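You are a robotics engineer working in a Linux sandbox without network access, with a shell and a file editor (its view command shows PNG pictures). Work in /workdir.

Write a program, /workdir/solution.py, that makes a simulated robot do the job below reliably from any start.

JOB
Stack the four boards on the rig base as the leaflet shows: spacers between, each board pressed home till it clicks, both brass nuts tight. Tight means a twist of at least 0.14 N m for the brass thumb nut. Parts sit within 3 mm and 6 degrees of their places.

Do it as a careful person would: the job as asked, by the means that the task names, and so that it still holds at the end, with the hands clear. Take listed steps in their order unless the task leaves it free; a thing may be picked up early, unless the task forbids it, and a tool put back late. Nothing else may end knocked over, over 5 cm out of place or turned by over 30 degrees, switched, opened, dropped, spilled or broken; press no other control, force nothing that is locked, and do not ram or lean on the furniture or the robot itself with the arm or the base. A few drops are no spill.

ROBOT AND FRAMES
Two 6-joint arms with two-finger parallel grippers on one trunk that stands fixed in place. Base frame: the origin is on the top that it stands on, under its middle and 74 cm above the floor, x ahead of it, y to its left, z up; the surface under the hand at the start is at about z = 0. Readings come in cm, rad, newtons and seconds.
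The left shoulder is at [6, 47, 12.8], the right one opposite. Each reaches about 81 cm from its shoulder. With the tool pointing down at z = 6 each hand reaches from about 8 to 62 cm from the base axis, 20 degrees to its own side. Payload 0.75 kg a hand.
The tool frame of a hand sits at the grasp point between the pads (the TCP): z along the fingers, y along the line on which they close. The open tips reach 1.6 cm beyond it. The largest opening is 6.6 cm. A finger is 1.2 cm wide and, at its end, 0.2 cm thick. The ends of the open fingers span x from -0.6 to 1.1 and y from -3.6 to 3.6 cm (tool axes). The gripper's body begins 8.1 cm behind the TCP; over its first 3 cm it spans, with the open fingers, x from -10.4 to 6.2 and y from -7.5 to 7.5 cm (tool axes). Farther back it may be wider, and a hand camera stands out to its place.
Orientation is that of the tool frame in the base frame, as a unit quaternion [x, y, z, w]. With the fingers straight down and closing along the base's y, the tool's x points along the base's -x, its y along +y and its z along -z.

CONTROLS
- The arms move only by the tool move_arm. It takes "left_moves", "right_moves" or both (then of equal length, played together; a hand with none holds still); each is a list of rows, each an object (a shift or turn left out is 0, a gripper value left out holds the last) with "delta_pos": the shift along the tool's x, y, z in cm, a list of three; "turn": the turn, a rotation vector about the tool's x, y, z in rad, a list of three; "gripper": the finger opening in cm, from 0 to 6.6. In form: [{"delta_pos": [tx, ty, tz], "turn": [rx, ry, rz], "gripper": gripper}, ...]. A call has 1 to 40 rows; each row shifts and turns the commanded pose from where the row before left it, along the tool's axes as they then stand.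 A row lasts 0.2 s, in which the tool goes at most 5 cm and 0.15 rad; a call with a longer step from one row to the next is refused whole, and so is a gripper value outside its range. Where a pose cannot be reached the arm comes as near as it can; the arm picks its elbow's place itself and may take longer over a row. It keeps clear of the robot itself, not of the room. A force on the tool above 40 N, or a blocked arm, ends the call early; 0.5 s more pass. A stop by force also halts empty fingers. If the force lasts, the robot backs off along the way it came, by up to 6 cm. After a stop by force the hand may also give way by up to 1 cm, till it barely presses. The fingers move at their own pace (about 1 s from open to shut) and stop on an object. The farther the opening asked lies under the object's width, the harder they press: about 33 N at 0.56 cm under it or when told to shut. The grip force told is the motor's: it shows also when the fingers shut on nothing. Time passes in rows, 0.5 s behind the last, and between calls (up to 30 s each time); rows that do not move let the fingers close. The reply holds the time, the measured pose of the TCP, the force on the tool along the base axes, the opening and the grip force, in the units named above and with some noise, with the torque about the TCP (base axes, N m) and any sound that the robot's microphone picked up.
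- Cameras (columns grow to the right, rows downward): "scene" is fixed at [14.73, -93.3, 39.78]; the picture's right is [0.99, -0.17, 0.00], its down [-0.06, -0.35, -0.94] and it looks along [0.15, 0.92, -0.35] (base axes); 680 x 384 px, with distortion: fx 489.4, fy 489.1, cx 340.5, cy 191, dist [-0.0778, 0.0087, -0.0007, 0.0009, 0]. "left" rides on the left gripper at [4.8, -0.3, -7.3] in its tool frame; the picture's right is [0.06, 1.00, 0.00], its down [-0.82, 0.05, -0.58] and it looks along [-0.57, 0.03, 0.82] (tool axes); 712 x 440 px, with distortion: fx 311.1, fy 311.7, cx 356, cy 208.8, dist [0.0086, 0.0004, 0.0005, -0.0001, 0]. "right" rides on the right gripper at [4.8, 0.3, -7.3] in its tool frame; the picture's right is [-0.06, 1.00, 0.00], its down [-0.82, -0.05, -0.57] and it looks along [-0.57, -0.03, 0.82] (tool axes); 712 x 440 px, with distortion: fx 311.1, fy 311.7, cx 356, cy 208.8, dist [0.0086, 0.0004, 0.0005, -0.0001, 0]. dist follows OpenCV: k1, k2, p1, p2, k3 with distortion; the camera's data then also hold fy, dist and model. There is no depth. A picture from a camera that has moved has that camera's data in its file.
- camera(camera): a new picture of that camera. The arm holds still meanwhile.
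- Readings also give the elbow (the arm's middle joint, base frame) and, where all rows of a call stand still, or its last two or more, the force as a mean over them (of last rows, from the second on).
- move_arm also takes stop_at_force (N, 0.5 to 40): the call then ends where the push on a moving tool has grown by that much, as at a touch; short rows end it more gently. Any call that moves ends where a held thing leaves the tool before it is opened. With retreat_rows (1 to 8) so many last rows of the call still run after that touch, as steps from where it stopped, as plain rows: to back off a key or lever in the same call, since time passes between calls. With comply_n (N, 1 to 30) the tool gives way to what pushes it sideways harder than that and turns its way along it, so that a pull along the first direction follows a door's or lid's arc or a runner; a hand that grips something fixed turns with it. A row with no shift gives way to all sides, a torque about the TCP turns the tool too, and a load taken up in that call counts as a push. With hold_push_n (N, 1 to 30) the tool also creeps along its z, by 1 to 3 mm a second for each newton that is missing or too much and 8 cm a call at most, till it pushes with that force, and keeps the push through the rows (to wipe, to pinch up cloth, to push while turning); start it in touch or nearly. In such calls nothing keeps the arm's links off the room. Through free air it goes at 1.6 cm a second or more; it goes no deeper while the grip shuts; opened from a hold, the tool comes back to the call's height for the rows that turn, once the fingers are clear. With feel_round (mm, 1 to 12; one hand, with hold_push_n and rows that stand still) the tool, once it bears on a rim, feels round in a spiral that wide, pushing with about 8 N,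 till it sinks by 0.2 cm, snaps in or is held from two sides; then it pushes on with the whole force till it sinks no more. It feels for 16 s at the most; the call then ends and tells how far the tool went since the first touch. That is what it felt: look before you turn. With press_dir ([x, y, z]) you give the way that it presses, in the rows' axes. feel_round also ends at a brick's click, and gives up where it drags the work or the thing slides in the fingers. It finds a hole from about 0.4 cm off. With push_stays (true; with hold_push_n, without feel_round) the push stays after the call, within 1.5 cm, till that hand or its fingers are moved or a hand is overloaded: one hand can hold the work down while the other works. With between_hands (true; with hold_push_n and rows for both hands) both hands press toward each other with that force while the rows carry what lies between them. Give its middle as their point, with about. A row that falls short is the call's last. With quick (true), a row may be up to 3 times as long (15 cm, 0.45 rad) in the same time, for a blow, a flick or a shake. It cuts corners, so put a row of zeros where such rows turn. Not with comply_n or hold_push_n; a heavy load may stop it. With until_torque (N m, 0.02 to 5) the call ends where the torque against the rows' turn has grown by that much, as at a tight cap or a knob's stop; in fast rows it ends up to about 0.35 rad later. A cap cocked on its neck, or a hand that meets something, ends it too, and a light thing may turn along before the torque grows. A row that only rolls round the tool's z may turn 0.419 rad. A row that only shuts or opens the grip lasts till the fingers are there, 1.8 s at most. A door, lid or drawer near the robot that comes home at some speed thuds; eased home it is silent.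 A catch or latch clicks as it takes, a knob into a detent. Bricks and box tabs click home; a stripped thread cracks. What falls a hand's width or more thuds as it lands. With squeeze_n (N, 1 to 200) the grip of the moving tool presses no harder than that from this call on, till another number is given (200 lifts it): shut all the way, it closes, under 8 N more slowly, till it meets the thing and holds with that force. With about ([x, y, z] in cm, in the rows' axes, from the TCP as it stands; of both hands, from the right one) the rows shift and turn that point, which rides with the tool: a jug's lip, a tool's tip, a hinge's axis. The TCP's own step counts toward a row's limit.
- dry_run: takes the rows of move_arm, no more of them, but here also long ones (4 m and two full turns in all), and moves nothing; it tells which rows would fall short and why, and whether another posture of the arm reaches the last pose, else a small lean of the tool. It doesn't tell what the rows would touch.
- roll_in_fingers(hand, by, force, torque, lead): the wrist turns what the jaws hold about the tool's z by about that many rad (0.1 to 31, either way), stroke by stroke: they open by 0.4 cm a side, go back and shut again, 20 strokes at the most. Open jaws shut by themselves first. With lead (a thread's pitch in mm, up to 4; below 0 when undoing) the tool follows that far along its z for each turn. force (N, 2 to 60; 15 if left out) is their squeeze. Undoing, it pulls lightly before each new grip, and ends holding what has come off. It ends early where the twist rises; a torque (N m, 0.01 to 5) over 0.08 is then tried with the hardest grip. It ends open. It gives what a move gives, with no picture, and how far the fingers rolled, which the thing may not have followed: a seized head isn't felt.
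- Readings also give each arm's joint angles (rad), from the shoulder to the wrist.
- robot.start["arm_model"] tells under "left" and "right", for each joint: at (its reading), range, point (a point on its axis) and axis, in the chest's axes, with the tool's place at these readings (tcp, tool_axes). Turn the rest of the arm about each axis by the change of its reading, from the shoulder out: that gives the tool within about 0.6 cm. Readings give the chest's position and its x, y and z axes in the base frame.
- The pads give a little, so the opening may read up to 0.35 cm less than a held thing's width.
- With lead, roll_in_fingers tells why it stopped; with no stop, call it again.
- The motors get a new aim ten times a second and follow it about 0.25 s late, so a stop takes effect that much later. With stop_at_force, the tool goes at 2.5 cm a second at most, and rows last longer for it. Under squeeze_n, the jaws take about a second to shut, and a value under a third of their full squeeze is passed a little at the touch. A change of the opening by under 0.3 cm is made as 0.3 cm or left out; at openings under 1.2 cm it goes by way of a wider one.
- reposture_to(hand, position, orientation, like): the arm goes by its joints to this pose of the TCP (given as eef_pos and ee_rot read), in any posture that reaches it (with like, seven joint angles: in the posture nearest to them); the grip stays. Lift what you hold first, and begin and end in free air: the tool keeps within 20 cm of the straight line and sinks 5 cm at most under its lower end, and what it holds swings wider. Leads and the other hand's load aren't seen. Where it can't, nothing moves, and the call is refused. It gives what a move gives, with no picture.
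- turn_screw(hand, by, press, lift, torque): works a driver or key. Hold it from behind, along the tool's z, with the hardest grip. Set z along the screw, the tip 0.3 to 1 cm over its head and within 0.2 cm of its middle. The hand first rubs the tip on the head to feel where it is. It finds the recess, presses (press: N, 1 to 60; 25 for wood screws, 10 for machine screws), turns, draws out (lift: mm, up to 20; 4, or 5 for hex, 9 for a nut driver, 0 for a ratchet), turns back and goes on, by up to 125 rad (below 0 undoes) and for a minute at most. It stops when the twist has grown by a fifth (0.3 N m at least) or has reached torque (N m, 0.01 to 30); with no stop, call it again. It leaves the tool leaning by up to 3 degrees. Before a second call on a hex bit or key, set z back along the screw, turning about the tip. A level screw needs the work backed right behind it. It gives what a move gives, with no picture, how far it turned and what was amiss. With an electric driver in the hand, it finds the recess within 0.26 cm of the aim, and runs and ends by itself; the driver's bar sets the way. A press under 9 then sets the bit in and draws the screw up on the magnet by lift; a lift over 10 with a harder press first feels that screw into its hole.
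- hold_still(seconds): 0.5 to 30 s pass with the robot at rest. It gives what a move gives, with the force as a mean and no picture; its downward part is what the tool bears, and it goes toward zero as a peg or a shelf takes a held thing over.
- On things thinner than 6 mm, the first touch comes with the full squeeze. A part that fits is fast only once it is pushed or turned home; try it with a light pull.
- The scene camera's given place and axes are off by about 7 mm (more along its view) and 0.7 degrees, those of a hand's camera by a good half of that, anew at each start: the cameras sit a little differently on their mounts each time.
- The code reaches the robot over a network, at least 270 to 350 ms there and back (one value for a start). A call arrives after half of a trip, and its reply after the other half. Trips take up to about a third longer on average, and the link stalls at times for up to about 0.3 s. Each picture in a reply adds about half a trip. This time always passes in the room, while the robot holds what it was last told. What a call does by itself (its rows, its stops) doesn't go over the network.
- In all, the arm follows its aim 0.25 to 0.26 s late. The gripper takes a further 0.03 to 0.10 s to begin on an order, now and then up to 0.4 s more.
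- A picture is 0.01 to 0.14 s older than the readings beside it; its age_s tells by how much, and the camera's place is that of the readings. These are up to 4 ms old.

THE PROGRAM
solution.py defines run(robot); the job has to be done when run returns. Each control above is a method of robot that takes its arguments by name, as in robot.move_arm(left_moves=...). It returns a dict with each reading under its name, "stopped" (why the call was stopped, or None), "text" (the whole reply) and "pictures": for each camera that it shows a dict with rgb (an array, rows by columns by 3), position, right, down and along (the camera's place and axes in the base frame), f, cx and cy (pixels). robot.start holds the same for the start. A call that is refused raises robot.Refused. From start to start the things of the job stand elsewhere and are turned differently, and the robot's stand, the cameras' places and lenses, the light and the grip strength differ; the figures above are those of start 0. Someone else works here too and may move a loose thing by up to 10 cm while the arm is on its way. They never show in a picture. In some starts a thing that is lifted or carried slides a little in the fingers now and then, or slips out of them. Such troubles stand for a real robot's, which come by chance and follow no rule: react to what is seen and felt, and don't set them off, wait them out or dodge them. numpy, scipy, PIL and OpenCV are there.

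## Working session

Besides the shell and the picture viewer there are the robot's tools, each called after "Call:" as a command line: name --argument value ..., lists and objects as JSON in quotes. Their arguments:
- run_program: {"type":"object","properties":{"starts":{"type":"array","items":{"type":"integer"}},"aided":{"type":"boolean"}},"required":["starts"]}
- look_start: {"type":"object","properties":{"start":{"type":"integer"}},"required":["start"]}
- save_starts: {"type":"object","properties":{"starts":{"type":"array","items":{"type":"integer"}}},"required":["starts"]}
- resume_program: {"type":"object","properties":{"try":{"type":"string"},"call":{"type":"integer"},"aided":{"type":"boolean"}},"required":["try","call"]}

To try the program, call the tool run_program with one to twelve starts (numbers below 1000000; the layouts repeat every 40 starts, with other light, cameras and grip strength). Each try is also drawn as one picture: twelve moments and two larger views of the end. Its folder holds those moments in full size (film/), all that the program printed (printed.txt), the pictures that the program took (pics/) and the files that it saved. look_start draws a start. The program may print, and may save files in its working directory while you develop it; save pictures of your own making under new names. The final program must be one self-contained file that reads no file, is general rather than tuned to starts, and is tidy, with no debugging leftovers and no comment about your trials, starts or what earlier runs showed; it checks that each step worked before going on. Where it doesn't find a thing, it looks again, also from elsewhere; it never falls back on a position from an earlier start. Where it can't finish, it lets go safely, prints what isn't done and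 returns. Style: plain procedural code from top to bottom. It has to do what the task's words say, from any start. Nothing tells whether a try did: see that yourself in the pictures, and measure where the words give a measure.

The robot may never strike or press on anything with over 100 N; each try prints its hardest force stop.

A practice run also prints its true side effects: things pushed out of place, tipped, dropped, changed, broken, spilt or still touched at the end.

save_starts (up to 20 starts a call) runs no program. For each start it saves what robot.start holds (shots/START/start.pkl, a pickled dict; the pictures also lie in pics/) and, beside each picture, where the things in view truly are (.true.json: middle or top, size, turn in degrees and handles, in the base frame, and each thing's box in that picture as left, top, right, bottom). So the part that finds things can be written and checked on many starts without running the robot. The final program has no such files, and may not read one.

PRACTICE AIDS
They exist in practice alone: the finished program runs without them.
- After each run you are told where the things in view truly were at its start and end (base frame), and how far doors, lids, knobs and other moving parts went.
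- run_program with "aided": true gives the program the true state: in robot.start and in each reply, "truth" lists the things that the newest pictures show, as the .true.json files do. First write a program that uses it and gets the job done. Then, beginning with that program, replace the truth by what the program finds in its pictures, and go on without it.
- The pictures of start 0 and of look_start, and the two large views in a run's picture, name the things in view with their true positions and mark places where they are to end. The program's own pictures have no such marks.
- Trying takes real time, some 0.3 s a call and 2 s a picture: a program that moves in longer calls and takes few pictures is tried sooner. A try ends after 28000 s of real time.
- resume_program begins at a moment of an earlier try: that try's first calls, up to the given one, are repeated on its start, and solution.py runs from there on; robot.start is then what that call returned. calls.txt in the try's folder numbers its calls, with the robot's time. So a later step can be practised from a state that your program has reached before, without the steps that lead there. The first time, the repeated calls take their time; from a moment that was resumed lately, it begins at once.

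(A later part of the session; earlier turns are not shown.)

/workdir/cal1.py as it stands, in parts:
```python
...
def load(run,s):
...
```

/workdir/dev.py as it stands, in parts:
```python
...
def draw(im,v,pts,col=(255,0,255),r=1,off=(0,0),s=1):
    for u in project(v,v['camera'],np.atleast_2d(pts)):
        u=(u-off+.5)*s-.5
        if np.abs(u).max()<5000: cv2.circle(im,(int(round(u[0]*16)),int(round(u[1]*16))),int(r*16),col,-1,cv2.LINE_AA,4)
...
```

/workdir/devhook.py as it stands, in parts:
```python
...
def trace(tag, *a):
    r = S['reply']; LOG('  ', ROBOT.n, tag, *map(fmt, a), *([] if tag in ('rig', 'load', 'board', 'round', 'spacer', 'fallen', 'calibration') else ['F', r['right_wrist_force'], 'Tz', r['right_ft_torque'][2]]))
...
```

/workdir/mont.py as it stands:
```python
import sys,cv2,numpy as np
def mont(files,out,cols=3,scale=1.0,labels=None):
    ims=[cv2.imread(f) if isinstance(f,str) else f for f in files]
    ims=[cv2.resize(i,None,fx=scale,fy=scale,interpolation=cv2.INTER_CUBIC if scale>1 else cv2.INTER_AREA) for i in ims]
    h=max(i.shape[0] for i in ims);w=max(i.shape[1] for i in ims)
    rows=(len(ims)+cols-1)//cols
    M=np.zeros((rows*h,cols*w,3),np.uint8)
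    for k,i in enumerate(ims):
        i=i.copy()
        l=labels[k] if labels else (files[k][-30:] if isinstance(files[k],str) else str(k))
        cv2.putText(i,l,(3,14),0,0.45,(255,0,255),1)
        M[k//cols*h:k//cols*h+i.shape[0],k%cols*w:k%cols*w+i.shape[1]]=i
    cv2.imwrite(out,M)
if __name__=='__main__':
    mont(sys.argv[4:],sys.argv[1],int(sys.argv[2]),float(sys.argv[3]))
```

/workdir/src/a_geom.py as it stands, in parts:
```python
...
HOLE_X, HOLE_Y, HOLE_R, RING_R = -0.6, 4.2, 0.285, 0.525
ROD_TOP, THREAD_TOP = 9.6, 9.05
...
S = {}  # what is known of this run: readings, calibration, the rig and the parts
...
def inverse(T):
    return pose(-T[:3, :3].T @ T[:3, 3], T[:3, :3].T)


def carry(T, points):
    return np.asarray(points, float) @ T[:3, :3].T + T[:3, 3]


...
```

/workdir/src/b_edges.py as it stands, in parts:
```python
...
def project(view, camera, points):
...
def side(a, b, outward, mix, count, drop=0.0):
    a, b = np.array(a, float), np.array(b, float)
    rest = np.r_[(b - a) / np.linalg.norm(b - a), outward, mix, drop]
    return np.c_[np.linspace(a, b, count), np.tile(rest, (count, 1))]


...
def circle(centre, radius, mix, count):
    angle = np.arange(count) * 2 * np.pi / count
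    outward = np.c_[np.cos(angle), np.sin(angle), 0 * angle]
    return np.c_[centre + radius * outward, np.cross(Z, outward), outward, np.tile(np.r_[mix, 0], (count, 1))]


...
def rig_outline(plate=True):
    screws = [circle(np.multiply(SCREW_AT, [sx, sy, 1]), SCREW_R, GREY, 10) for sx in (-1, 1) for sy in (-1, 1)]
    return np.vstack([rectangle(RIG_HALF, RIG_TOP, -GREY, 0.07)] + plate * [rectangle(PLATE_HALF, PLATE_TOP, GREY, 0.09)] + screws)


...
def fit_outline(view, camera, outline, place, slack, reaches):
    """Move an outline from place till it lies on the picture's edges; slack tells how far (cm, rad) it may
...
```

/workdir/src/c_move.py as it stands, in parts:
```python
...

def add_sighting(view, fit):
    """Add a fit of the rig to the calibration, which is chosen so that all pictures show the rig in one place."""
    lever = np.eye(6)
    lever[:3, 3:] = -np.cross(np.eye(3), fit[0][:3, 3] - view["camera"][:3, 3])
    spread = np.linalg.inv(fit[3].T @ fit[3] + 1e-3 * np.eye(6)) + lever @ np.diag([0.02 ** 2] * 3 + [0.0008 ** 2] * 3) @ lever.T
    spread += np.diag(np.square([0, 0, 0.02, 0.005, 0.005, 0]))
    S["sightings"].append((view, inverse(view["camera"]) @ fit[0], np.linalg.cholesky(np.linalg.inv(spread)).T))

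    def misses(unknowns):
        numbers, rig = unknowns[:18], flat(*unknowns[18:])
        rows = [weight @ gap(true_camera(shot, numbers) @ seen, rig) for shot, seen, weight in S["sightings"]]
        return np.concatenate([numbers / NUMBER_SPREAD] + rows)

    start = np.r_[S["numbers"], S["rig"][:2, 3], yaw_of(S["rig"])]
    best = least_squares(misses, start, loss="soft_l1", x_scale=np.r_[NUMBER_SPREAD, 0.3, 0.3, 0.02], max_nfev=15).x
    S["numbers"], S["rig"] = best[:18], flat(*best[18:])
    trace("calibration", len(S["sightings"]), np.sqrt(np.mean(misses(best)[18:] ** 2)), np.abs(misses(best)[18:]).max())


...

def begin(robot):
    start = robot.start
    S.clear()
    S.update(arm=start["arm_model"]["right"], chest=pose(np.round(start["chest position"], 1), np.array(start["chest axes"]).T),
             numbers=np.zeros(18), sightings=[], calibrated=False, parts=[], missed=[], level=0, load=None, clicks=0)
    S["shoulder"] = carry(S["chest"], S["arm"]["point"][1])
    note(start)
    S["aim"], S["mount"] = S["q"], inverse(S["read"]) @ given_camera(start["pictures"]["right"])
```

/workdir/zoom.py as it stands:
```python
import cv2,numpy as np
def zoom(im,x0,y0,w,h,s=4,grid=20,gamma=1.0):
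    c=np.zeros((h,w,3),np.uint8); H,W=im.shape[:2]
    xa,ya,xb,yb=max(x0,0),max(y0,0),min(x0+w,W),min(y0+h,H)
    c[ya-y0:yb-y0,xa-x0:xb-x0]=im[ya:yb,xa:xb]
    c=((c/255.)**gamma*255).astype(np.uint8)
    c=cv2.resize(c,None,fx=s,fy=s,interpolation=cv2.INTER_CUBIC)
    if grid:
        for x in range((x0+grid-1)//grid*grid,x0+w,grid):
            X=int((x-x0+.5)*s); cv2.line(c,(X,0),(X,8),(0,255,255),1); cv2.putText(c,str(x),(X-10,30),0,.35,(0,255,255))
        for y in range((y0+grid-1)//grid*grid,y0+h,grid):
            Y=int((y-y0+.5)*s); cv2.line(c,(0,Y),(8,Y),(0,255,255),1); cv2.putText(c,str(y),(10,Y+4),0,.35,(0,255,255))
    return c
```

```bash
cd /workdir && cat tmp/recal.py; cat tmp/prep.py; ls tmp/cache | head -30; cat tmp/stat.py; cat tmp/felt.py; cat dev.py | head -80
```

```text
import sys,glob,re; sys.path.insert(0,'/workdir')
from dev import *
import dev
TR=[]; dev.trace=lambda *a:TR.append(a)
from multiprocessing import Pool
def view_of(e):
    v=dict(e[2]); v['rgb']=cv2.imdecode(v['rgb'],1).astype(np.float32); v['camera']=true_camera(v,S['numbers']); v['tool']=correction(v['links'],S['numbers'])@v['given']@inverse(S['mount'])
    v['clear']=clear_of_fingers(v,5 if S['calibrated'] else 22); return v
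class R:
    def hold_still(self,**k): return None
def one(f):
    C=pickle.load(open(f,'rb')); S.clear(); S.update(C['cal'][0][4]); S.update(sightings=[],numbers=np.zeros(18),calibrated=False); it=iter(C['cal'])
    class End(Exception): pass
    def lk(robot):
        e=next(it,None)
        if e is None: e=C['cal'][-1]
        return view_of(e)
    dev.look=lk; dev.fly=lambda *a,**k:0; nt=dev.note; dev.note=lambda r:0
    calibrate(R()); dev.note=nt; res=[t for t in TR if t[0]=='calibration'][-1]; N=S['numbers']; out=[]; rig0=S['rig']; old0=C['ev'][0]['rv'][4]['rig']
    for e in C['ev']:
        st=e['rv'][4]; S.update(level=st['level'],load=st['load'],rig=rig0@inverse(old0)@st['rig']); hs=e['hv'][4]
        v=view_of(e['hv']); S['load']=e['k']
        # rough held pose from the truth-free nominal grip
        it_,ip,_=grip_of(e['k']); r=S['rig']
        place=rod_place(e['rod'],ROD_TOP+1.5) if e['rod'] else lifted(r,ROD_TOP+1.5+BOARD_THICK)
        oldtool=e['hv'][2]['tool']; ro=hs['rig']; held=inverse(oldtool)@(ro@inverse(r)@place)
        if e['rod']: held=pose(it_,inverse(oldtool)[:3,:3]@rot(polar(oldtool)[3]*Z))@pose(-ip)
        else: held[1,3]=0; held[2,3]=it_[2]-.08
        held,seen=track_load(v,held)
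        if e['rod']: ok=track_rig(v,held)
        else: S['load']=None; S['level']=st['level']; ok=track_rig(view_of(e['rv']))
        S['clicks']=0; nt(dict(e['call']))
        mid=carry(tool()@held,[0,0,ROUND[e['k']]['high']/2 if e['rod'] else 0])
        if ok and seen: out.append((['spacer','nut'].index(e['k']) if e['rod'] else 2,*(10*(e['true']-carry(inverse(S['rig']),mid)[:2])),e['call']['right_joint angles'][6]))
    return f,res,np.array(out),N
if len(sys.argv)>1: exec(open(sys.argv[1]).read(),dev.__dict__); calibrate=dev.calibrate
with Pool(2) as p: A=p.map(one,sorted(glob.glob('tmp/cache/*.pkl')),1)
E=np.vstack([a[2] for a in A])
for k in range(3): x=E[E[:,0]==k,1:3]; print(k,len(x),'mean',x.mean(0),'sd',x.std(0),'rms net of rounding',np.sqrt(np.maximum((x**2).mean(0)-.167,0)))
print('residual',np.mean([a[1][2] for a in A]).round(2),'sightings',min(a[1][1] for a in A))
pickle.dump(A,open('tmp/recal.pkl','wb'))
# cache what the offline calibration test needs
import sys,glob,re; sys.path.insert(0,'/workdir')
from dev import *
os.makedirs('tmp/cache',exist_ok=True)
for d in sorted(sum([glob.glob('runs/'+g) for g in sys.argv[1:]],[])):
    L=loadlog(d); calls={e[1]:e for e in L if e[0]=='call'}; V=[e for e in L if e[0]=='view']; ev=[]
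    for l in open(d+'/trace.txt'):
        w=l.split()
        if len(w)<2: continue
        if w[1]=='put_on': k,rod=w[2],int(w[3])
        if w[1]=='aligned':
            n=int(w[0]); T=calls[n][4].get('truth',[])
            r=[t for t in T if t['name']=='rig base']; p=[t for t in T if {'nut':'brass'}.get(k,k) in t['name'] and 9.8<t['centre'][2]<11.8 and np.hypot(*(np.array(t['centre'][:2])-calls[n][4]['right_eef_pos'][:2]))<4]
            if not(r and p): continue
            hv=[e for e in V if e[1]<n][-1]; rv=hv if rod else [e for e in V if e[1]<n and e[3] in('is_in_place','locate_rig')][-1]
            if np.abs(np.array([t for t in calls[rv[1]][4]['truth'] if t['name']=='rig base']+r)[0]['centre']-np.array(r[0]['centre'])).max()>.15: continue
            rig=flat(*r[0]['centre'][:2],np.radians(r[0]['yaw']+90)); true=carry(inverse(rig),p[0]['centre'])[:2]
            c={a:b for a,b in calls[n][4].items() if a not in('truth','text')}
            ev.append(dict(k=k,rod=rod,call=c,hv=hv,rv=rv,true=true,ptrue=p[0]))
    pickle.dump(dict(cal=[e for e in V if e[3]=='calibrate'],ev=ev),open('tmp/cache/'+d[5:]+'.pkl','wb'))
021_start14.pkl
021_start17.pkl
021_start18.pkl
021_start27.pkl
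021_start5.pkl
021_start9.pkl
024_start19.pkl
024_start2.pkl
025_start10.pkl
025_start12.pkl
025_start13.pkl
025_start16.pkl
025_start19.pkl
025_start25.pkl
025_start32.pkl
025_start35.pkl
025_start4.pkl
025_start6.pkl
025_start7.pkl
025_start8.pkl
import sys,glob,re,numpy as np,collections
C=collections.Counter(); AL=collections.defaultdict(list)
for f in sorted(glob.glob('runs/%s/trace.txt'%sys.argv[1])):
    kind=None; n0=0; odd=[]
    for l in open(f):
        w=l.split()
        if len(w)<2: continue
        if w[1]=='put_on': kind='board' if w[2] not in('spacer','nut') else w[2]; C[kind,'n']+=1
        if w[1] in('aligned','felt','further','PUT','LOST','stand_up'): C[kind,w[1]]+=1
        if w[1] in('PUT','LOST','stand_up','MISSED') or w[1]=='felt' and kind=='board': odd.append(w[0]+':'+w[1]+':'+kind)
        if w[1]=='aligned':
            v=np.array(re.search(r'\[(.*?)\]',l).group(1).split(),float); AL[kind].append(np.hypot(*v[:2]))
        if w[1]=='pressed': C['press',w[2],w[3],w[4]]+=1
        if w[1]=='board' and float(w[2])<.7: odd.append(w[0]+':board '+w[2])
        if w[1]=='round' and float(w[2])<.6: odd.append(w[0]+':round '+w[2])
        if w[1]=='spacer' and int(w[2])<9: odd.append(w[0]+':spacer '+w[2])
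        if w[0]=='!' and not re.search('sank|torque grew|snap',l): odd.append(w[1]+':'+' '.join(w[3:14]))
    print(f.split('/')[1],odd)
print(sorted(C.items())); print({k:np.percentile(v,[50,90,100]).round(1) for k,v in AL.items()})
import glob,re,sys,numpy as np
np.set_printoptions(suppress=True,linewidth=200,precision=1)
for f in sorted(glob.glob('runs/%s/trace.txt'%sys.argv[1])):
    k=None; row=[]
    for l in open(f):
        w=l.split()
        if len(w)<2: continue
        if w[1]=='put_on': k=w[2]; row=[]
        if k in('green','red','blue','white') and w[1] in('aligned','down','felt','seated','PUT'):
            v=np.array(re.search(r'\[(.*?)\]',l).group(1).replace(',',' ').split(),float)
            if w[1]=='aligned': row=[f.split('start')[1][:2],w[0],k,'al',v[[0,1,5]]]; fl=False
            if w[1]=='down': row+=['dn',v[[0,1,2]]]
            if w[1]=='felt': row+=['felt',v[[0,1,2,5]]]; fl=True
            if w[1]=='PUT' or w[1]=='seated' and fl: print(*row,w[1],v[[0,1,5]] if w[1]=='seated' else '')
import glob,pickle,json,sys,os,time
for f in sorted(glob.glob('/workdir/src/*.py')): exec(open(f).read())
from scipy.spatial.transform import Rotation as Rot
np.set_printoptions(suppress=True,linewidth=200,precision=2)
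from mont import mont
from zoom import zoom
def cam_of(p):
    u,_,vt=np.linalg.svd(np.stack([p['right'],p['down'],p['along']],1)); return pose(p['position'],u@vt)
def tool_of(r): return pose(r['right_eef_pos'],Rot.from_quat(r['right_ee_rot']).as_matrix())
def bgr(a): return np.clip(a[:,:,::-1],0,255).astype(np.uint8).copy()
def loadlog(d):
    L=[]
    with open(d+'/log.pkl','rb') as f:
        while True:
            try: L.append(pickle.load(f))
            except EOFError: break
    return L
def views_of(L,final=True):
    """views with the run's final calibration"""
    last=[e for e in L if e[0]=='state']
    V=[]
    for e in L:
        if e[0]=='view':
            v=dict(e[2]); v['rgb']=cv2.imdecode(v['rgb'],1).astype(np.float32); v['n']=e[1]; v['tag']=e[3]; v['S']=e[4]
            S.update(e[4])
            if final and last:
                S.update(last[-1][2]); v['camera']=true_camera(v,S['numbers']); v['tool']=correction(v['links'],S['numbers'])@v['given']@inverse(S['mount'])
            v['clear']=clear_of_fingers(v,5); V.append(v)
    return V
def draw(im,v,pts,col=(255,0,255),r=1,off=(0,0),s=1):
    for u in project(v,v['camera'],np.atleast_2d(pts)):
        u=(u-off+.5)*s-.5
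        if np.abs(u).max()<5000: cv2.circle(im,(int(round(u[0]*16)),int(round(u[1]*16))),int(r*16),col,-1,cv2.LINE_AA,4)
def own_of(L):
    """transform from true base coordinates to the run's own, and the first calibrated state"""
    st=next(e[4] if e[0]=='view' else e[2] for e in L if e[0]=='view' and e[4]['calibrated'] or e[0]=='state' and e[2].get('calibrated'))
    t=next(t for e in L if e[0]=='call' for t in e[4].get('truth') or [] if t['name']=='rig base')
    return st['rig']@inverse(flat(*t['centre'][:2],np.radians(t['yaw']+90))),st
```

```bash
cd /workdir && cat > tmp/t60.py <<'E'
import sys; sys.path.insert(0,'/workdir')
from dev import *
C=pickle.load(open('tmp/cache/025_start10.pkl','rb'))
ims=[cv2.imdecode(e[2]['rgb'],1)[:,:,::-1] for e in C['cal'][1:10]]
rows=[np.hstack([cv2.resize(i,None,fx=.66,fy=.66,interpolation=cv2.INTER_AREA) for i in ims[k:k+3]]) for k in (0,3,6)]
cv2.imwrite('tmp/a.png',np.vstack(rows))
E
python3 tmp/t60.py; time python3 tmp/recal.py
```

```text
0 158 mean [-0.5   0.15] sd [0.7  0.44] rms net of rounding [0.76 0.22]
1 39 mean [-0.22  0.09] sd [0.47 0.39] rms net of rounding [0.32 0.  ]
2 74 mean [0.18 0.27] sd [0.84 1.19] rms net of rounding [0.75 1.15]
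residual 0.69 sightings 12
real	0m53.292s
user	1m41.962s
sys	0m0.182s
```

View /workdir/tmp/a.png

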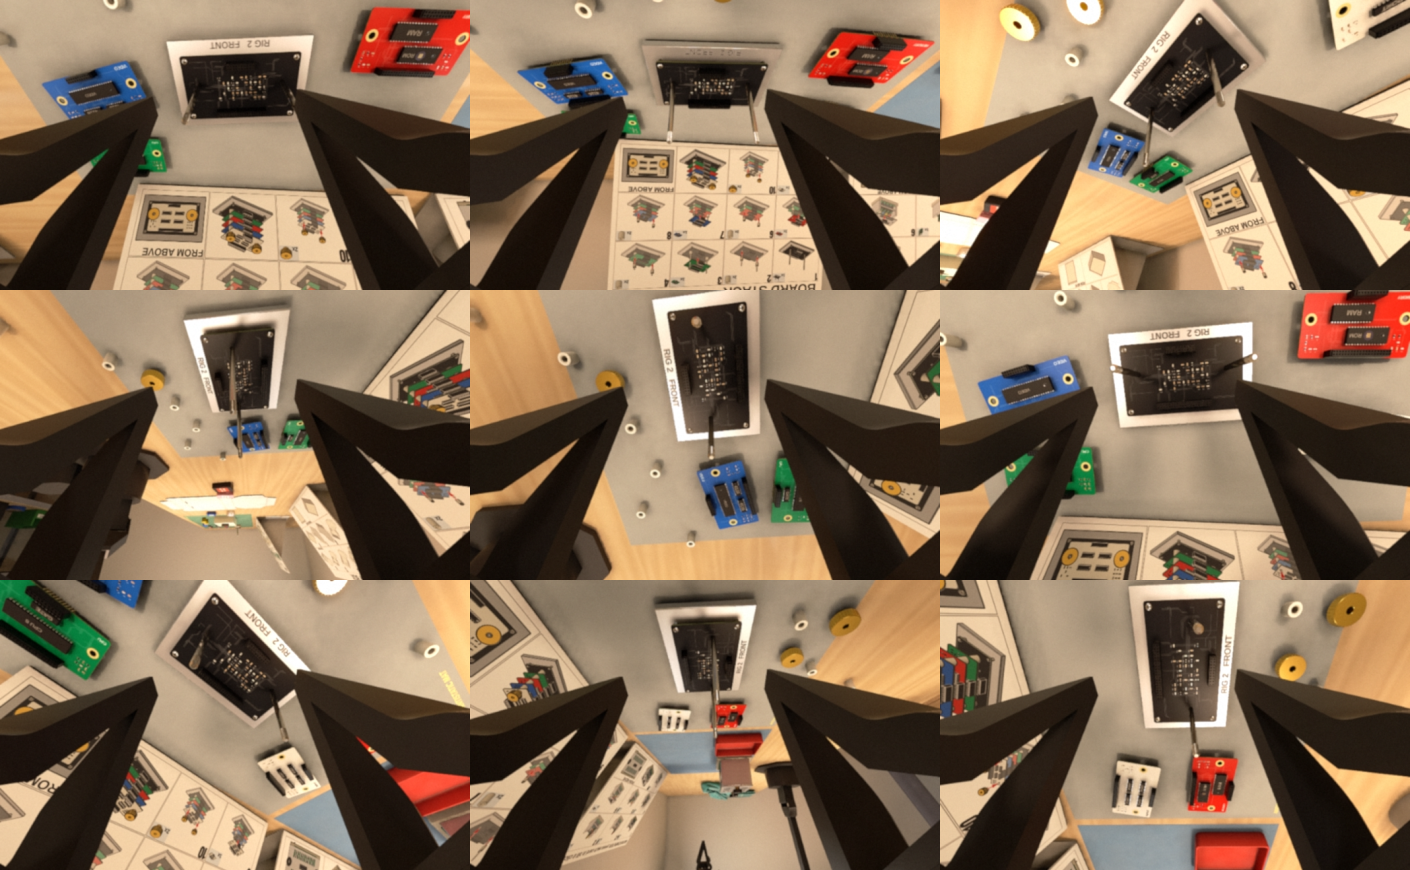

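```bash
cd /workdir && cat > tmp/p_base.py <<'E'
import re as _re
_src=open('/workdir/src/c_move.py').read()
_src=_src[_src.index('def add_sighting'):_src.index('def begin')]
def rods_outline(eye):
    edges=[]
    for rod in (-1,1):
        foot=np.array([HOLE_X, rod*HOLE_Y, 0]); to=eye-foot
        if np.hypot(*to[:2])>2.5:
            flank=np.cross(Z,to)/np.hypot(*to[:2])
            edges+=[side(foot+s*ROD_R*flank+RZ0*Z, foot+s*ROD_R*flank+RZ1*Z, s*flank, np.zeros(3), RN) for s in (-1,1)]
    return edges
ROD_R,RZ0,RZ1,RN=0.2,3.5,9.2,14
def with_rods(view,fit):
    eye=carry(inverse(fit[0]),view['camera'][:3,3])
    return fit_outline(view,view['camera'],np.vstack([rig_outline()]+rods_outline(eye)),fit[0],[0.7,0.7,0.7,0.04,0.04,0.05],(4,3,2,2))
def make(rods,floor,zf=0.02):
    s=_src.replace('0, 0, 0.02, 0.005, 0.005, 0','0, 0, %g, %g, %g, 0'%(zf,floor,floor))
    if rods: s=s.replace('    lever = np.eye(6)\n','    fit = with_rods(view, fit)\n    lever = np.eye(6)\n')
    exec(s,globals())
E
for v in "1,0.005" "1,0.002" "0,0.002"; do (cat tmp/p_base.py; echo "make($v)") > tmp/p1.py; echo "== $v"; python3 tmp/recal.py tmp/p1.py; done
```

```text
== 1,0.005
0 157 mean [-0.68  0.05] sd [0.67 0.43] rms net of rounding [0.86 0.15]
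1 39 mean [-0.36 -0.01] sd [0.44 0.4 ] rms net of rounding [0.4 0. ]
2 74 mean [0.14 0.14] sd [0.86 1.25] rms net of rounding [0.77 1.19]
residual 0.85 sightings 12
== 1,0.002
0 158 mean [-0.71 -0.03] sd [0.8  0.42] rms net of rounding [0.99 0.12]
1 39 mean [-0.41 -0.1 ] sd [0.45 0.39] rms net of rounding [0.45 0.  ]
2 74 mean [ 0.17 -0.02] sd [0.88 1.37] rms net of rounding [0.8  1.31]
residual 1.19 sightings 10
== 0,0.002
0 158 mean [-0.61  0.11] sd [0.7  0.41] rms net of rounding [0.83 0.1 ]
1 39 mean [-0.29  0.04] sd [0.47 0.38] rms net of rounding [0.36 0.  ]
2 74 mean [0.18 0.24] sd [0.85 1.22] rms net of rounding [0.77 1.18]
residual 0.97 sightings 12
```

```bash
cd /workdir && cat > tmp/t61.py <<'E'
import sys; sys.path.insert(0,'/workdir')
from dev import *
tiles=[]
for f in sorted(glob.glob('tmp/cache/025*.pkl'))[:9]:
    C=pickle.load(open(f,'rb'))
    for e in C['ev']:
        if e['rod']: continue
        hv=e['hv']; S.update(hv[4]); v=dict(hv[2]); im=cv2.imdecode(v['rgb'],1)[:,:,::-1]
        rig=hv[4]['rig']
        hs=[carry(rig,[HOLE_X,s*HOLE_Y,ROD_TOP+1.66]) for s in (-1,1)]
        s=int(np.argmin([np.linalg.norm(h-v['camera'][:3,3]) for h in hs])); u=project(v,v['camera'],hs[s][None])[0]
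        tip=project(v,v['camera'],(hs[s]-1.66*Z)[None])[0]
        im=cv2.copyMakeBorder(np.ascontiguousarray(im),60,60,60,60,cv2.BORDER_CONSTANT); x,y=(u+60).astype(int)
        t=cv2.resize(im[y-36:y+36,x-36:x+36],None,fx=2.4,fy=2.4,interpolation=cv2.INTER_CUBIC)
        p=(tip+60-[x-36,y-36])*2.4; cv2.circle(t,tuple(p.astype(int)),1,(255,0,255),-1)
        cv2.putText(t,f[19:21]+' %d,%d'%tuple(u),(2,12),0,.4,(0,255,255)); tiles.append(t)
while len(tiles)%8: tiles.append(tiles[0]*0)
cv2.imwrite('tmp/a.png',np.vstack([np.hstack(tiles[k:k+8]) for k in range(0,len(tiles),8)]))
E
python3 tmp/t61.py
```

```text
Traceback (most recent call last):
  File "/workdir/tmp/t61.py", line 14, in <module>
    t=cv2.resize(im[y-36:y+36,x-36:x+36],None,fx=2.4,fy=2.4,interpolation=cv2.INTER_CUBIC)
cv2.error: OpenCV(4.12.0) /io/opencv/modules/imgproc/src/resize.cpp:4208: error: (-215:Assertion failed) !ssize.empty() in function 'resize'
```

View /workdir/tmp/a.png

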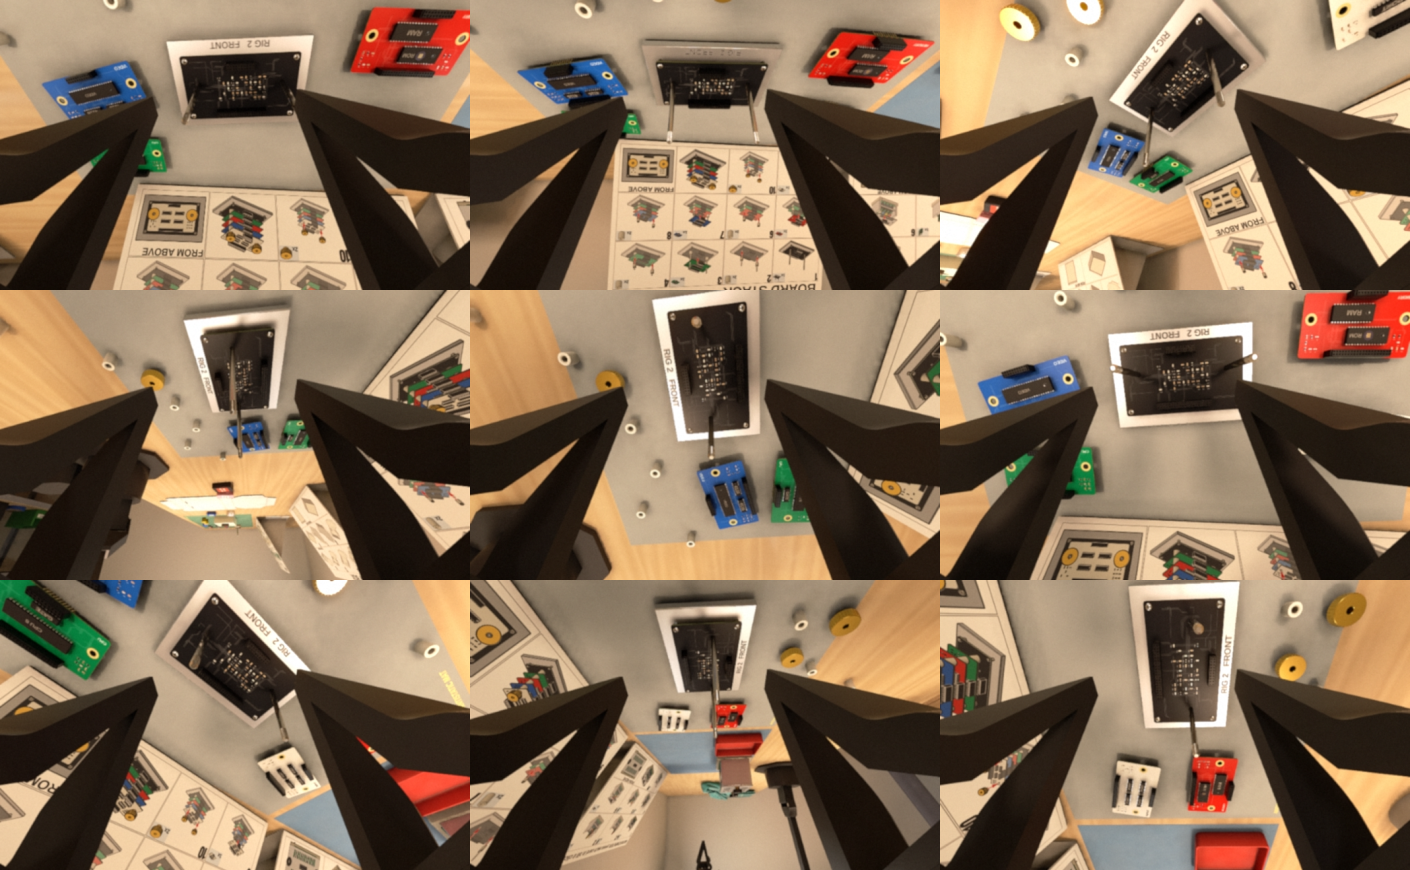

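```bash
cd /workdir && cat > tmp/t61.py <<'E'
import sys; sys.path.insert(0,'/workdir')
from dev import *
tiles=[]
for f in sorted(glob.glob('tmp/cache/025*.pkl'))[:1]:
    C=pickle.load(open(f,'rb'))
    for e in C['ev']:
        if e['rod']: continue
        hv=e['hv']; S.update(hv[4]); v=dict(hv[2]); im=np.ascontiguousarray(cv2.imdecode(v['rgb'],1)[:,:,::-1])
        rig=hv[4]['rig']
        for s in (-1,1): draw(im,v,carry(rig,[HOLE_X,s*HOLE_Y,ROD_TOP]))
        tiles.append(im)
cv2.imwrite('tmp/a.png',np.vstack([np.hstack(tiles[k:k+2]) for k in (0,2)]))
E
python3 tmp/t61.py
```

```text
(no output)
```

View /workdir/tmp/a.png

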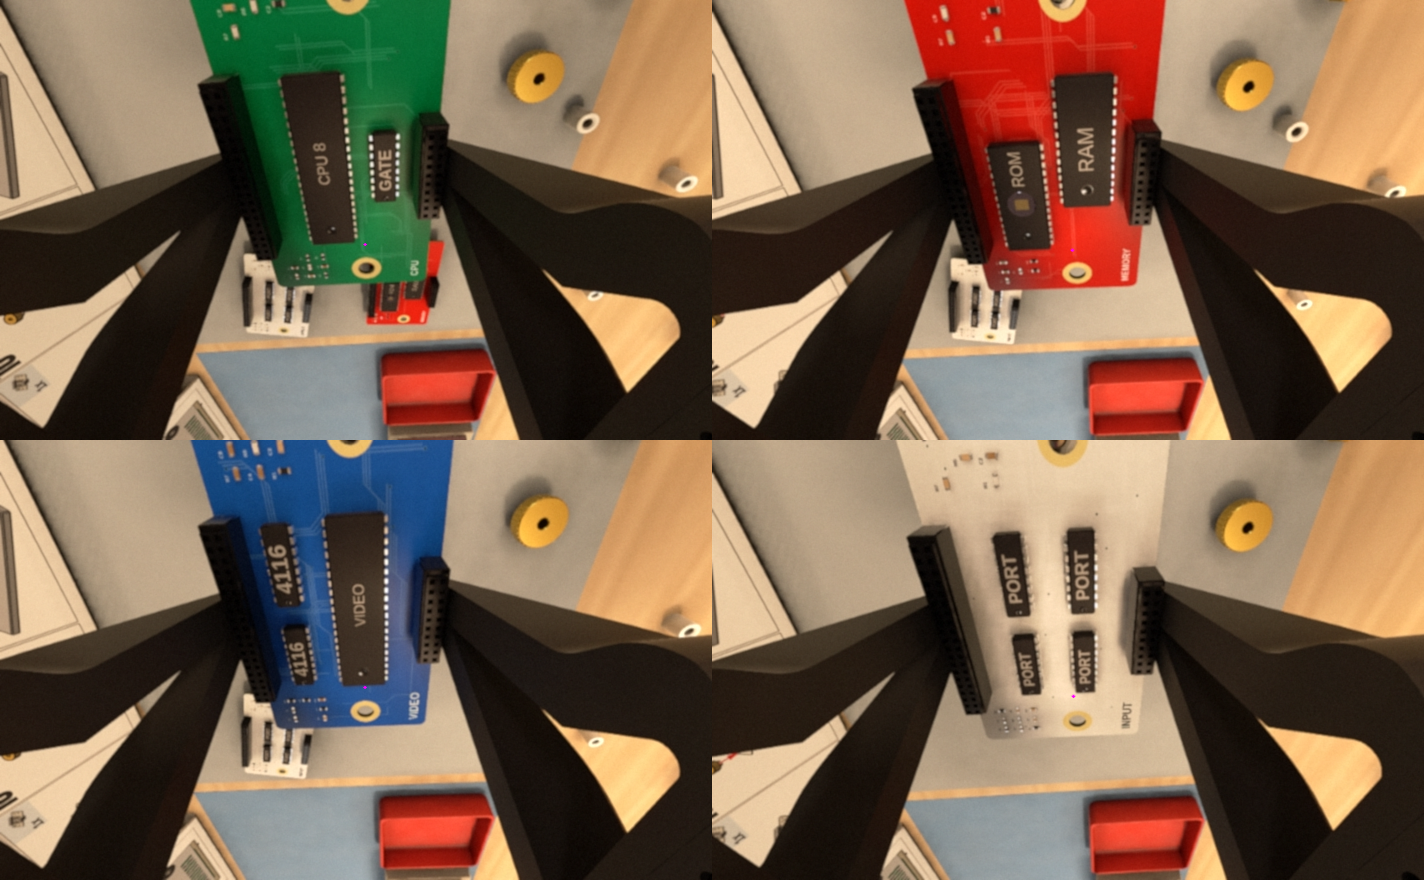

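```bash
cd /workdir && python3 tmp/stat.py '025*' | cut -c1-400; python3 tmp/felt.py '025*'; grep -h -B2 -A2 -E "further" runs/025*/trace.txt | cut -c1-80 | head -70
```

```text
025_start10 []
025_start12 ['126:None stopped in row 1 (right hand): the force on the', '237:felt:board', '259:PUT:spacer', '333:felt:board']
025_start13 []
025_start16 ['201:None stopped in row 1 (right hand): the force on the']
025_start19 ['246:felt:board', '265:round 0.00', '265:MISSED:spacer', '331:felt:board', '332:PUT:board', '365:felt:board']
025_start25 ['161:felt:board', '223:felt:board', '289:PUT:board', '316:felt:board']
025_start32 ['87:felt:board', '116:None stopped in row 1 (right hand): the force on the', '160:felt:board', '228:felt:board']
025_start35 ['134:None stopped in row 1 (right hand): the force on the', '156:felt:board', '223:felt:board', '296:felt:board']
025_start4 ['69:None stopped in row 1 (right hand): the force on the', '249:felt:board']
025_start6 ['106:MISSED:spacer', '237:felt:board', '340:PUT:nut']
025_start7 []
025_start8 []
[(('board', 'PUT'), 2), (('board', 'aligned'), 49), (('board', 'felt'), 16), (('board', 'further'), 1), (('board', 'n'), 48), (('nut', 'PUT'), 1), (('nut', 'aligned'), 25), (('nut', 'felt'), 3), (('nut', 'further'), 3), (('nut', 'n'), 24), (('press', '15', '0', '0'), 4), (('press', '15', '0', '1'), 44), (('press', '18', '0', '0'), 3), (('press', '18', '0', '1'), 1), (('press', '21', '0', '0'), 1),
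{'spacer': array([0.5, 0.9, 1.2]), 'board': array([0.6, 1.1, 2.3]), 'nut': array([0.4, 0.6, 1.2])}
12 235 blue al [-0.4 -0.2  0.2] dn [-2.2 -1.8 -1. ] felt [-0.3  0.8 26.4  0.2] seated [0.4 0.7 0.1]
12 331 white al [0.5 0.3 0.2] dn [-3.  -2.9 -1.3] felt [-0.1  1.6  5.2 -0.3] seated [0.2 1.5 0.1]
19 244 blue al [ 0.2  0.2 -0. ] dn [-2.9 -1.6 -1. ] felt [ 1.1  1.9 26.3 -0.4] seated [0.4 0.6 0.2]
19 328 white al [-0.5  1.2  0. ] dn [-0.8 -0.6  1.3] felt [-0.4 -0.6  6.8 -0.2] PUT 
19 363 white al [0.2 0.9 0.1] dn [-1.5  0.3 -0.6] felt [1.2 2.2 5.6 0. ] seated [1.3 1.  0. ]
25 159 red al [-0.1 -0.5 -0.1] dn [ 0.1  0.1 -0.7] felt [ 0.7  3.5 39.4 -0.5] seated [ 0.9  2.2 -0.1]
25 221 blue al [ 0.1  0.2 -0.1] dn [-0.9  0.6 -0.6] felt [-0.2  2.1 23.2  0. ] seated [0.2 1.8 0. ]
PUT 
25 314 white al [-0.4  0.3  0.2] dn [-2.7 -1.2 -1.1] felt [0.9 0.4 5.5 0.1] seated [0.9 0.2 0.2]
32 85 green al [0.2 0.  0.1] dn [-0.9 -1.7 -1.1] felt [ 1.5  1.9 56.8 -0.5] seated [0.6 0.5 0.1]
32 158 red al [-0.1  0.8  0.1] dn [-1.6 -1.4 -1. ] felt [ 1.1  1.4 38.9  0.1] seated [ 0.7  0.9 -0.1]
32 226 blue al [ 0.6 -0.1  0.5] dn [-1.1 -1.8 -1.1] felt [ 1.3  1.  25.7 -0.5] seated [0.4 0.6 0.1]
35 154 red al [ 0.4 -0.2  0. ] dn [-1.9 -2.5 -1.3] felt [ 2.7  1.3 37.8 -0.3] seated [ 1.3  0.9 -0. ]
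35 221 blue al [-0.7 -0.2 -0.2] dn [-0.3 -0.2 -1.4] felt [ 2.2  2.5 23.   1. ] seated [ 1.2  1.3 -0. ]
35 294 white al [-1.  -0.5  0.2] dn [-2.5 -1.2 -1.8] felt [ 1.9  2.1  5.  -0.6] seated [ 2.   1.6 -0.1]
4/ 247 blue al [-1.8 -1.4 -0.2] dn [-3.4 -2.1 -1. ] felt [-1.4 -0.9 26.4  0.2] seated [-0.5 -0.  -0.1]
6/ 235 blue al [ 0.8  0.6 -0.1] dn [-0.1 -1.6 -0.9] felt [-1.8  0.7 26.3  0.7] seated [-1.2  0.9  0.2]
   73 aligned [ 0.1  0.4  0.7 -0.  -0.1  0.1] F [3.6, 5.2, -0.7] Tz -0.09
   74 down [-1.3 -1.6  1.2 -0.4  0.5 -0.6] F [1.3, -1.3, 11.8] Tz -0.02
   75 further [-0.4 -0.6  7.2  0.1  0.2 -0.7] F [0.9, 0.8, 3.6] Tz -0.01
   76 seated [-0.6 -0.2 -0.6 -0.2  0.1  0.4] F [0.3, 1.2, 4.1] Tz 0.06
   80 rig [(0.93, 142), (0.93, 142), (0.94, 83), (0.95, 84)] [-0.1 -0.1 -0.  -0.
--
   191 aligned [-0.3 -0.3  0.  -0.1  0.1 -0.1] F [1.0, 2.2, 1.7] Tz -0.05
   192 down [-0.4 -0.3  1.4 -0.5  0.3  0. ] F [-0.8, 0.9, 6.5] Tz 0.1
   193 further [ 0.  -0.3  8.  -0.3  0.2  0.2] F [0.7, 1.5, 3.7] Tz 0.06
   194 seated [ 0.3  0.2 -2.2  0.3  0.  -0.2] F [1.7, 1.2, 3.4] Tz 0.04
   198 rig [(0.98, 90), (0.97, 89), (0.96, 65), (0.97, 66)] [-0.  -0.   0.2 -0. 
--
   212 aligned [ 1.   0.6 -1.3  0.3 -0.2  0.1] F [1.7, 0.5, -3.7] Tz 0.03
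   213 down [-0.4 -1.   1.8 -0.5  0.3 -0.4] F [-2.6, -1.0, 9.0] Tz -0.03
   214 further [ 0.1 -0.9  8.9 -0.2 -0.  -0.3] F [-1.5, 1.5, 5.1] Tz -0.07
   215 seated [ 0.2 -0.7 -1.4 -0.1  0.   0.1] F [-0.4, 1.2, 4.3] Tz 0.07
   219 rig [(0.97, 88), (0.97, 88), (0.95, 58), (0.95, 58)] [ 0.1  0.1 -0.2  0. 
--
   69 aligned [-0.9 -0.2 -0.2 -0.   0.2  0. ] F [-0.3, -1.0, -4.7] Tz -0.07
   70 down [-1.4 -0.1  2.8 -0.6 -0.1  0.1] F [1.0, 1.1, 3.5] Tz -0.03
   71 further [-1.5 -0.2  6.8 -0.4 -0.2  0.1] F [-0.2, -0.4, 3.8] Tz -0.02
   72 seated [-0.8 -0.4  0.3 -0.   0.2  0.3] F [1.5, 0.9, 2.9] Tz 0.04
   76 rig [(0.96, 181), (0.97, 182), (0.98, 117), (0.98, 117)] [ 0.2 -0.1  0.2 -
--
   328 aligned [-0.5  1.2  0.6 -0.1 -0.2  0. ] F [8.2, 8.0, -0.6] Tz -0.14
   329 down [-0.8 -0.6  1.3 -0.2  0.4 -0.1] F [-0.7, -0.8, 6.1] Tz -0.02
   330 further [-0.4 -0.5  1.9 -0.3  0.4 -0.1] F [0.7, -2.4, 14.1] Tz -0.02
  ! 331 move_arm None stopped in row 3 (right hand): it sank and bears again, or
   331 felt [-0.4 -0.6  6.8 -0.2 -0.  -0.2] F [1.6, 0.7, 0.9] Tz -0.04
--
   511 aligned [-0.1  0.5 -0.4 -0.   0.2 -0.1] F [-7.9, -9.5, -1.7] Tz -0.11
   512 down [-1.  -1.7  1.1 -0.5 -0.   0.1] F [2.4, 3.1, 7.8] Tz 0.08
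   513 further [-0.2 -0.4  5.4 -0.2 -0.1  0.1] F [-0.6, -0.8, 8.0] Tz 0.05
   513 seated [-0.2 -0.4 -0.1 -0.2 -0.1  0.1] F [-0.6, -0.8, 8.0] Tz 0.05
   517 round 0.95 38 [ 0.03  0.04 -0.05]
--
   340 aligned [ 0.5  0.3 -0.8 -0.  -0.3  0.1] F [-1.2, -0.2, -4.9] Tz -0.07
   341 down [-1.2 -0.6  2.5 -0.1  0.6 -0.5] F [-0.4, -2.3, 7.7] Tz 0.1
   342 further [-1.  -0.1  5.9  0.1  0.4 -0.4] F [0.5, -1.2, 12.4] Tz 0.09
   342 seated [-1.  -0.1  0.4  0.1  0.4 -0.4] F [0.5, -1.2, 12.4] Tz 0.09
   346 round 0.90 36 [ 0.06 -0.01 -0.06]
--
   248 aligned [-0.3  0.4 -1.3 -0.   0.1 -0. ] F [8.0, 5.2, 0.5] Tz 0.03
   249 down [-1.2 -1.3  1.5 -0.   0.5  0.1] F [0.0, -2.6, 13.9] Tz 0.09
   250 further [-0.2 -0.8 11.4  0.4 -0.1  0.1] F [1.4, -1.6, 4.9] Tz 0.1
   251 seated [-0.5 -0.5 -0.5 -0.   0.2 -0. ] F [0.5, 0.6, 4.2] Tz -0.06
   255 rig [(0.96, 77), (0.96, 77), (0.97, 58), (0.97, 58)] [ 0.   0.3  0.7 -0. 
--
   338 aligned [ 0.1 -0.   0.7 -0.1 -0.3  0.2] F [-5.4, -2.1, -0.4] Tz 0.11
   339 down [-4.1 -1.3  1.4 -0.4  1.2 -0.1] F [4.0, 1.0, 12.6] Tz 0.07
   340 further [-4.9 -1.5  2.9 -0.5  1.6 -0.1] F [3.4, -0.5, 11.6] Tz 0.08
   340 PUT BACK F [3.4, -0.5, 11.6] Tz 0.08
   348 rig [(1.0, 50), (1.0, 50), (1.0, 24), (1.0, 24)] [ 0.2 -0.3  0.1  0.   0.
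--
   279 aligned [-0.2  0.6  0.9  0.1 -0.   0.2] F [3.2, 3.9, -1.9] Tz 0.1
   280 down [-0.3 -0.4  2.6 -0.2  0.2  0. ] F [1.3, -0.8, 6.3] Tz -0.1
   281 further [-0.3 -0.2  8.7  0.1  0.2  0.1] F [1.1, -0.6, 3.6] Tz -0.05
   282 seated [-0.6 -0.2  0.1 -0.3 -0.2 -0.1] F [0.2, 1.2, 3.2] Tz -0.01
   286 rig [(0.96, 93), (0.96, 93), (0.99, 68), (0.99, 68)] [ 0.2 -0.1 -0.1  0. 
```

```bash
cd /workdir && cat > tmp/t62.py <<'E'
import glob,re,sys,numpy as np,collections
np.set_printoptions(suppress=True,linewidth=200,precision=2)
R=collections.defaultdict(list)
for f in sorted(sum([glob.glob('runs/%s/trace.txt'%g) for g in sys.argv[1:]],[])):
    k=None
    for l in open(f):
        w=l.split()
        if len(w)<2: continue
        if w[1]=='put_on': k=w[2] if w[2] in('spacer','nut') else 'board'
        if w[1] in('aligned','down','felt','seated','further'):
            v=np.array(re.search(r'\[(.*?)\]',l).group(1).replace(',',' ').split(),float)
            if w[1]=='aligned': row={}
            row[w[1]]=v
            if w[1]=='seated': R[k,'felt' in row].append(np.r_[row['aligned'][:2],row['down'][:3],v[:2]])
for k in sorted(R): A=np.array(R[k]); print(k,len(A),'al/down/seated mean',A.mean(0),'sd',A.std(0))
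E
python3 tmp/t62.py '025*' '024*' '021*' '022*'
```

```text
('board', False) 76 al/down/seated mean [-0.03 -0.03 -0.11  0.02  5.82 -0.15  0.03] sd [0.4  0.48 0.78 0.62 0.86 0.77 0.54]
('board', True) 24 al/down/seated mean [-0.06 -0.08 -1.4  -1.2  -0.91  0.6   0.67] sd [0.63 0.67 1.15 1.01 0.62 0.67 1.05]
('nut', False) 49 al/down/seated mean [ 0.    0.01 -0.15  0.02  5.01 -0.13  0.07] sd [0.4  0.3  0.38 0.36 0.9  0.36 0.25]
('nut', True) 10 al/down/seated mean [ 0.14 -0.23 -1.69 -2.06  0.34 -0.37 -0.1 ] sd [0.38 0.4  1.03 0.39 0.41 0.46 0.97]
('spacer', False) 175 al/down/seated mean [-0.03  0.02 -0.43 -0.01  5.59 -0.31 -0.09] sd [0.44 0.4  0.52 0.46 1.38 0.45 0.39]
('spacer', True) 25 al/down/seated mean [-0.11 -0.05 -2.01 -1.41  0.06  0.04  0.09] sd [0.56 0.43 0.87 0.74 0.51 0.39 0.37]
```

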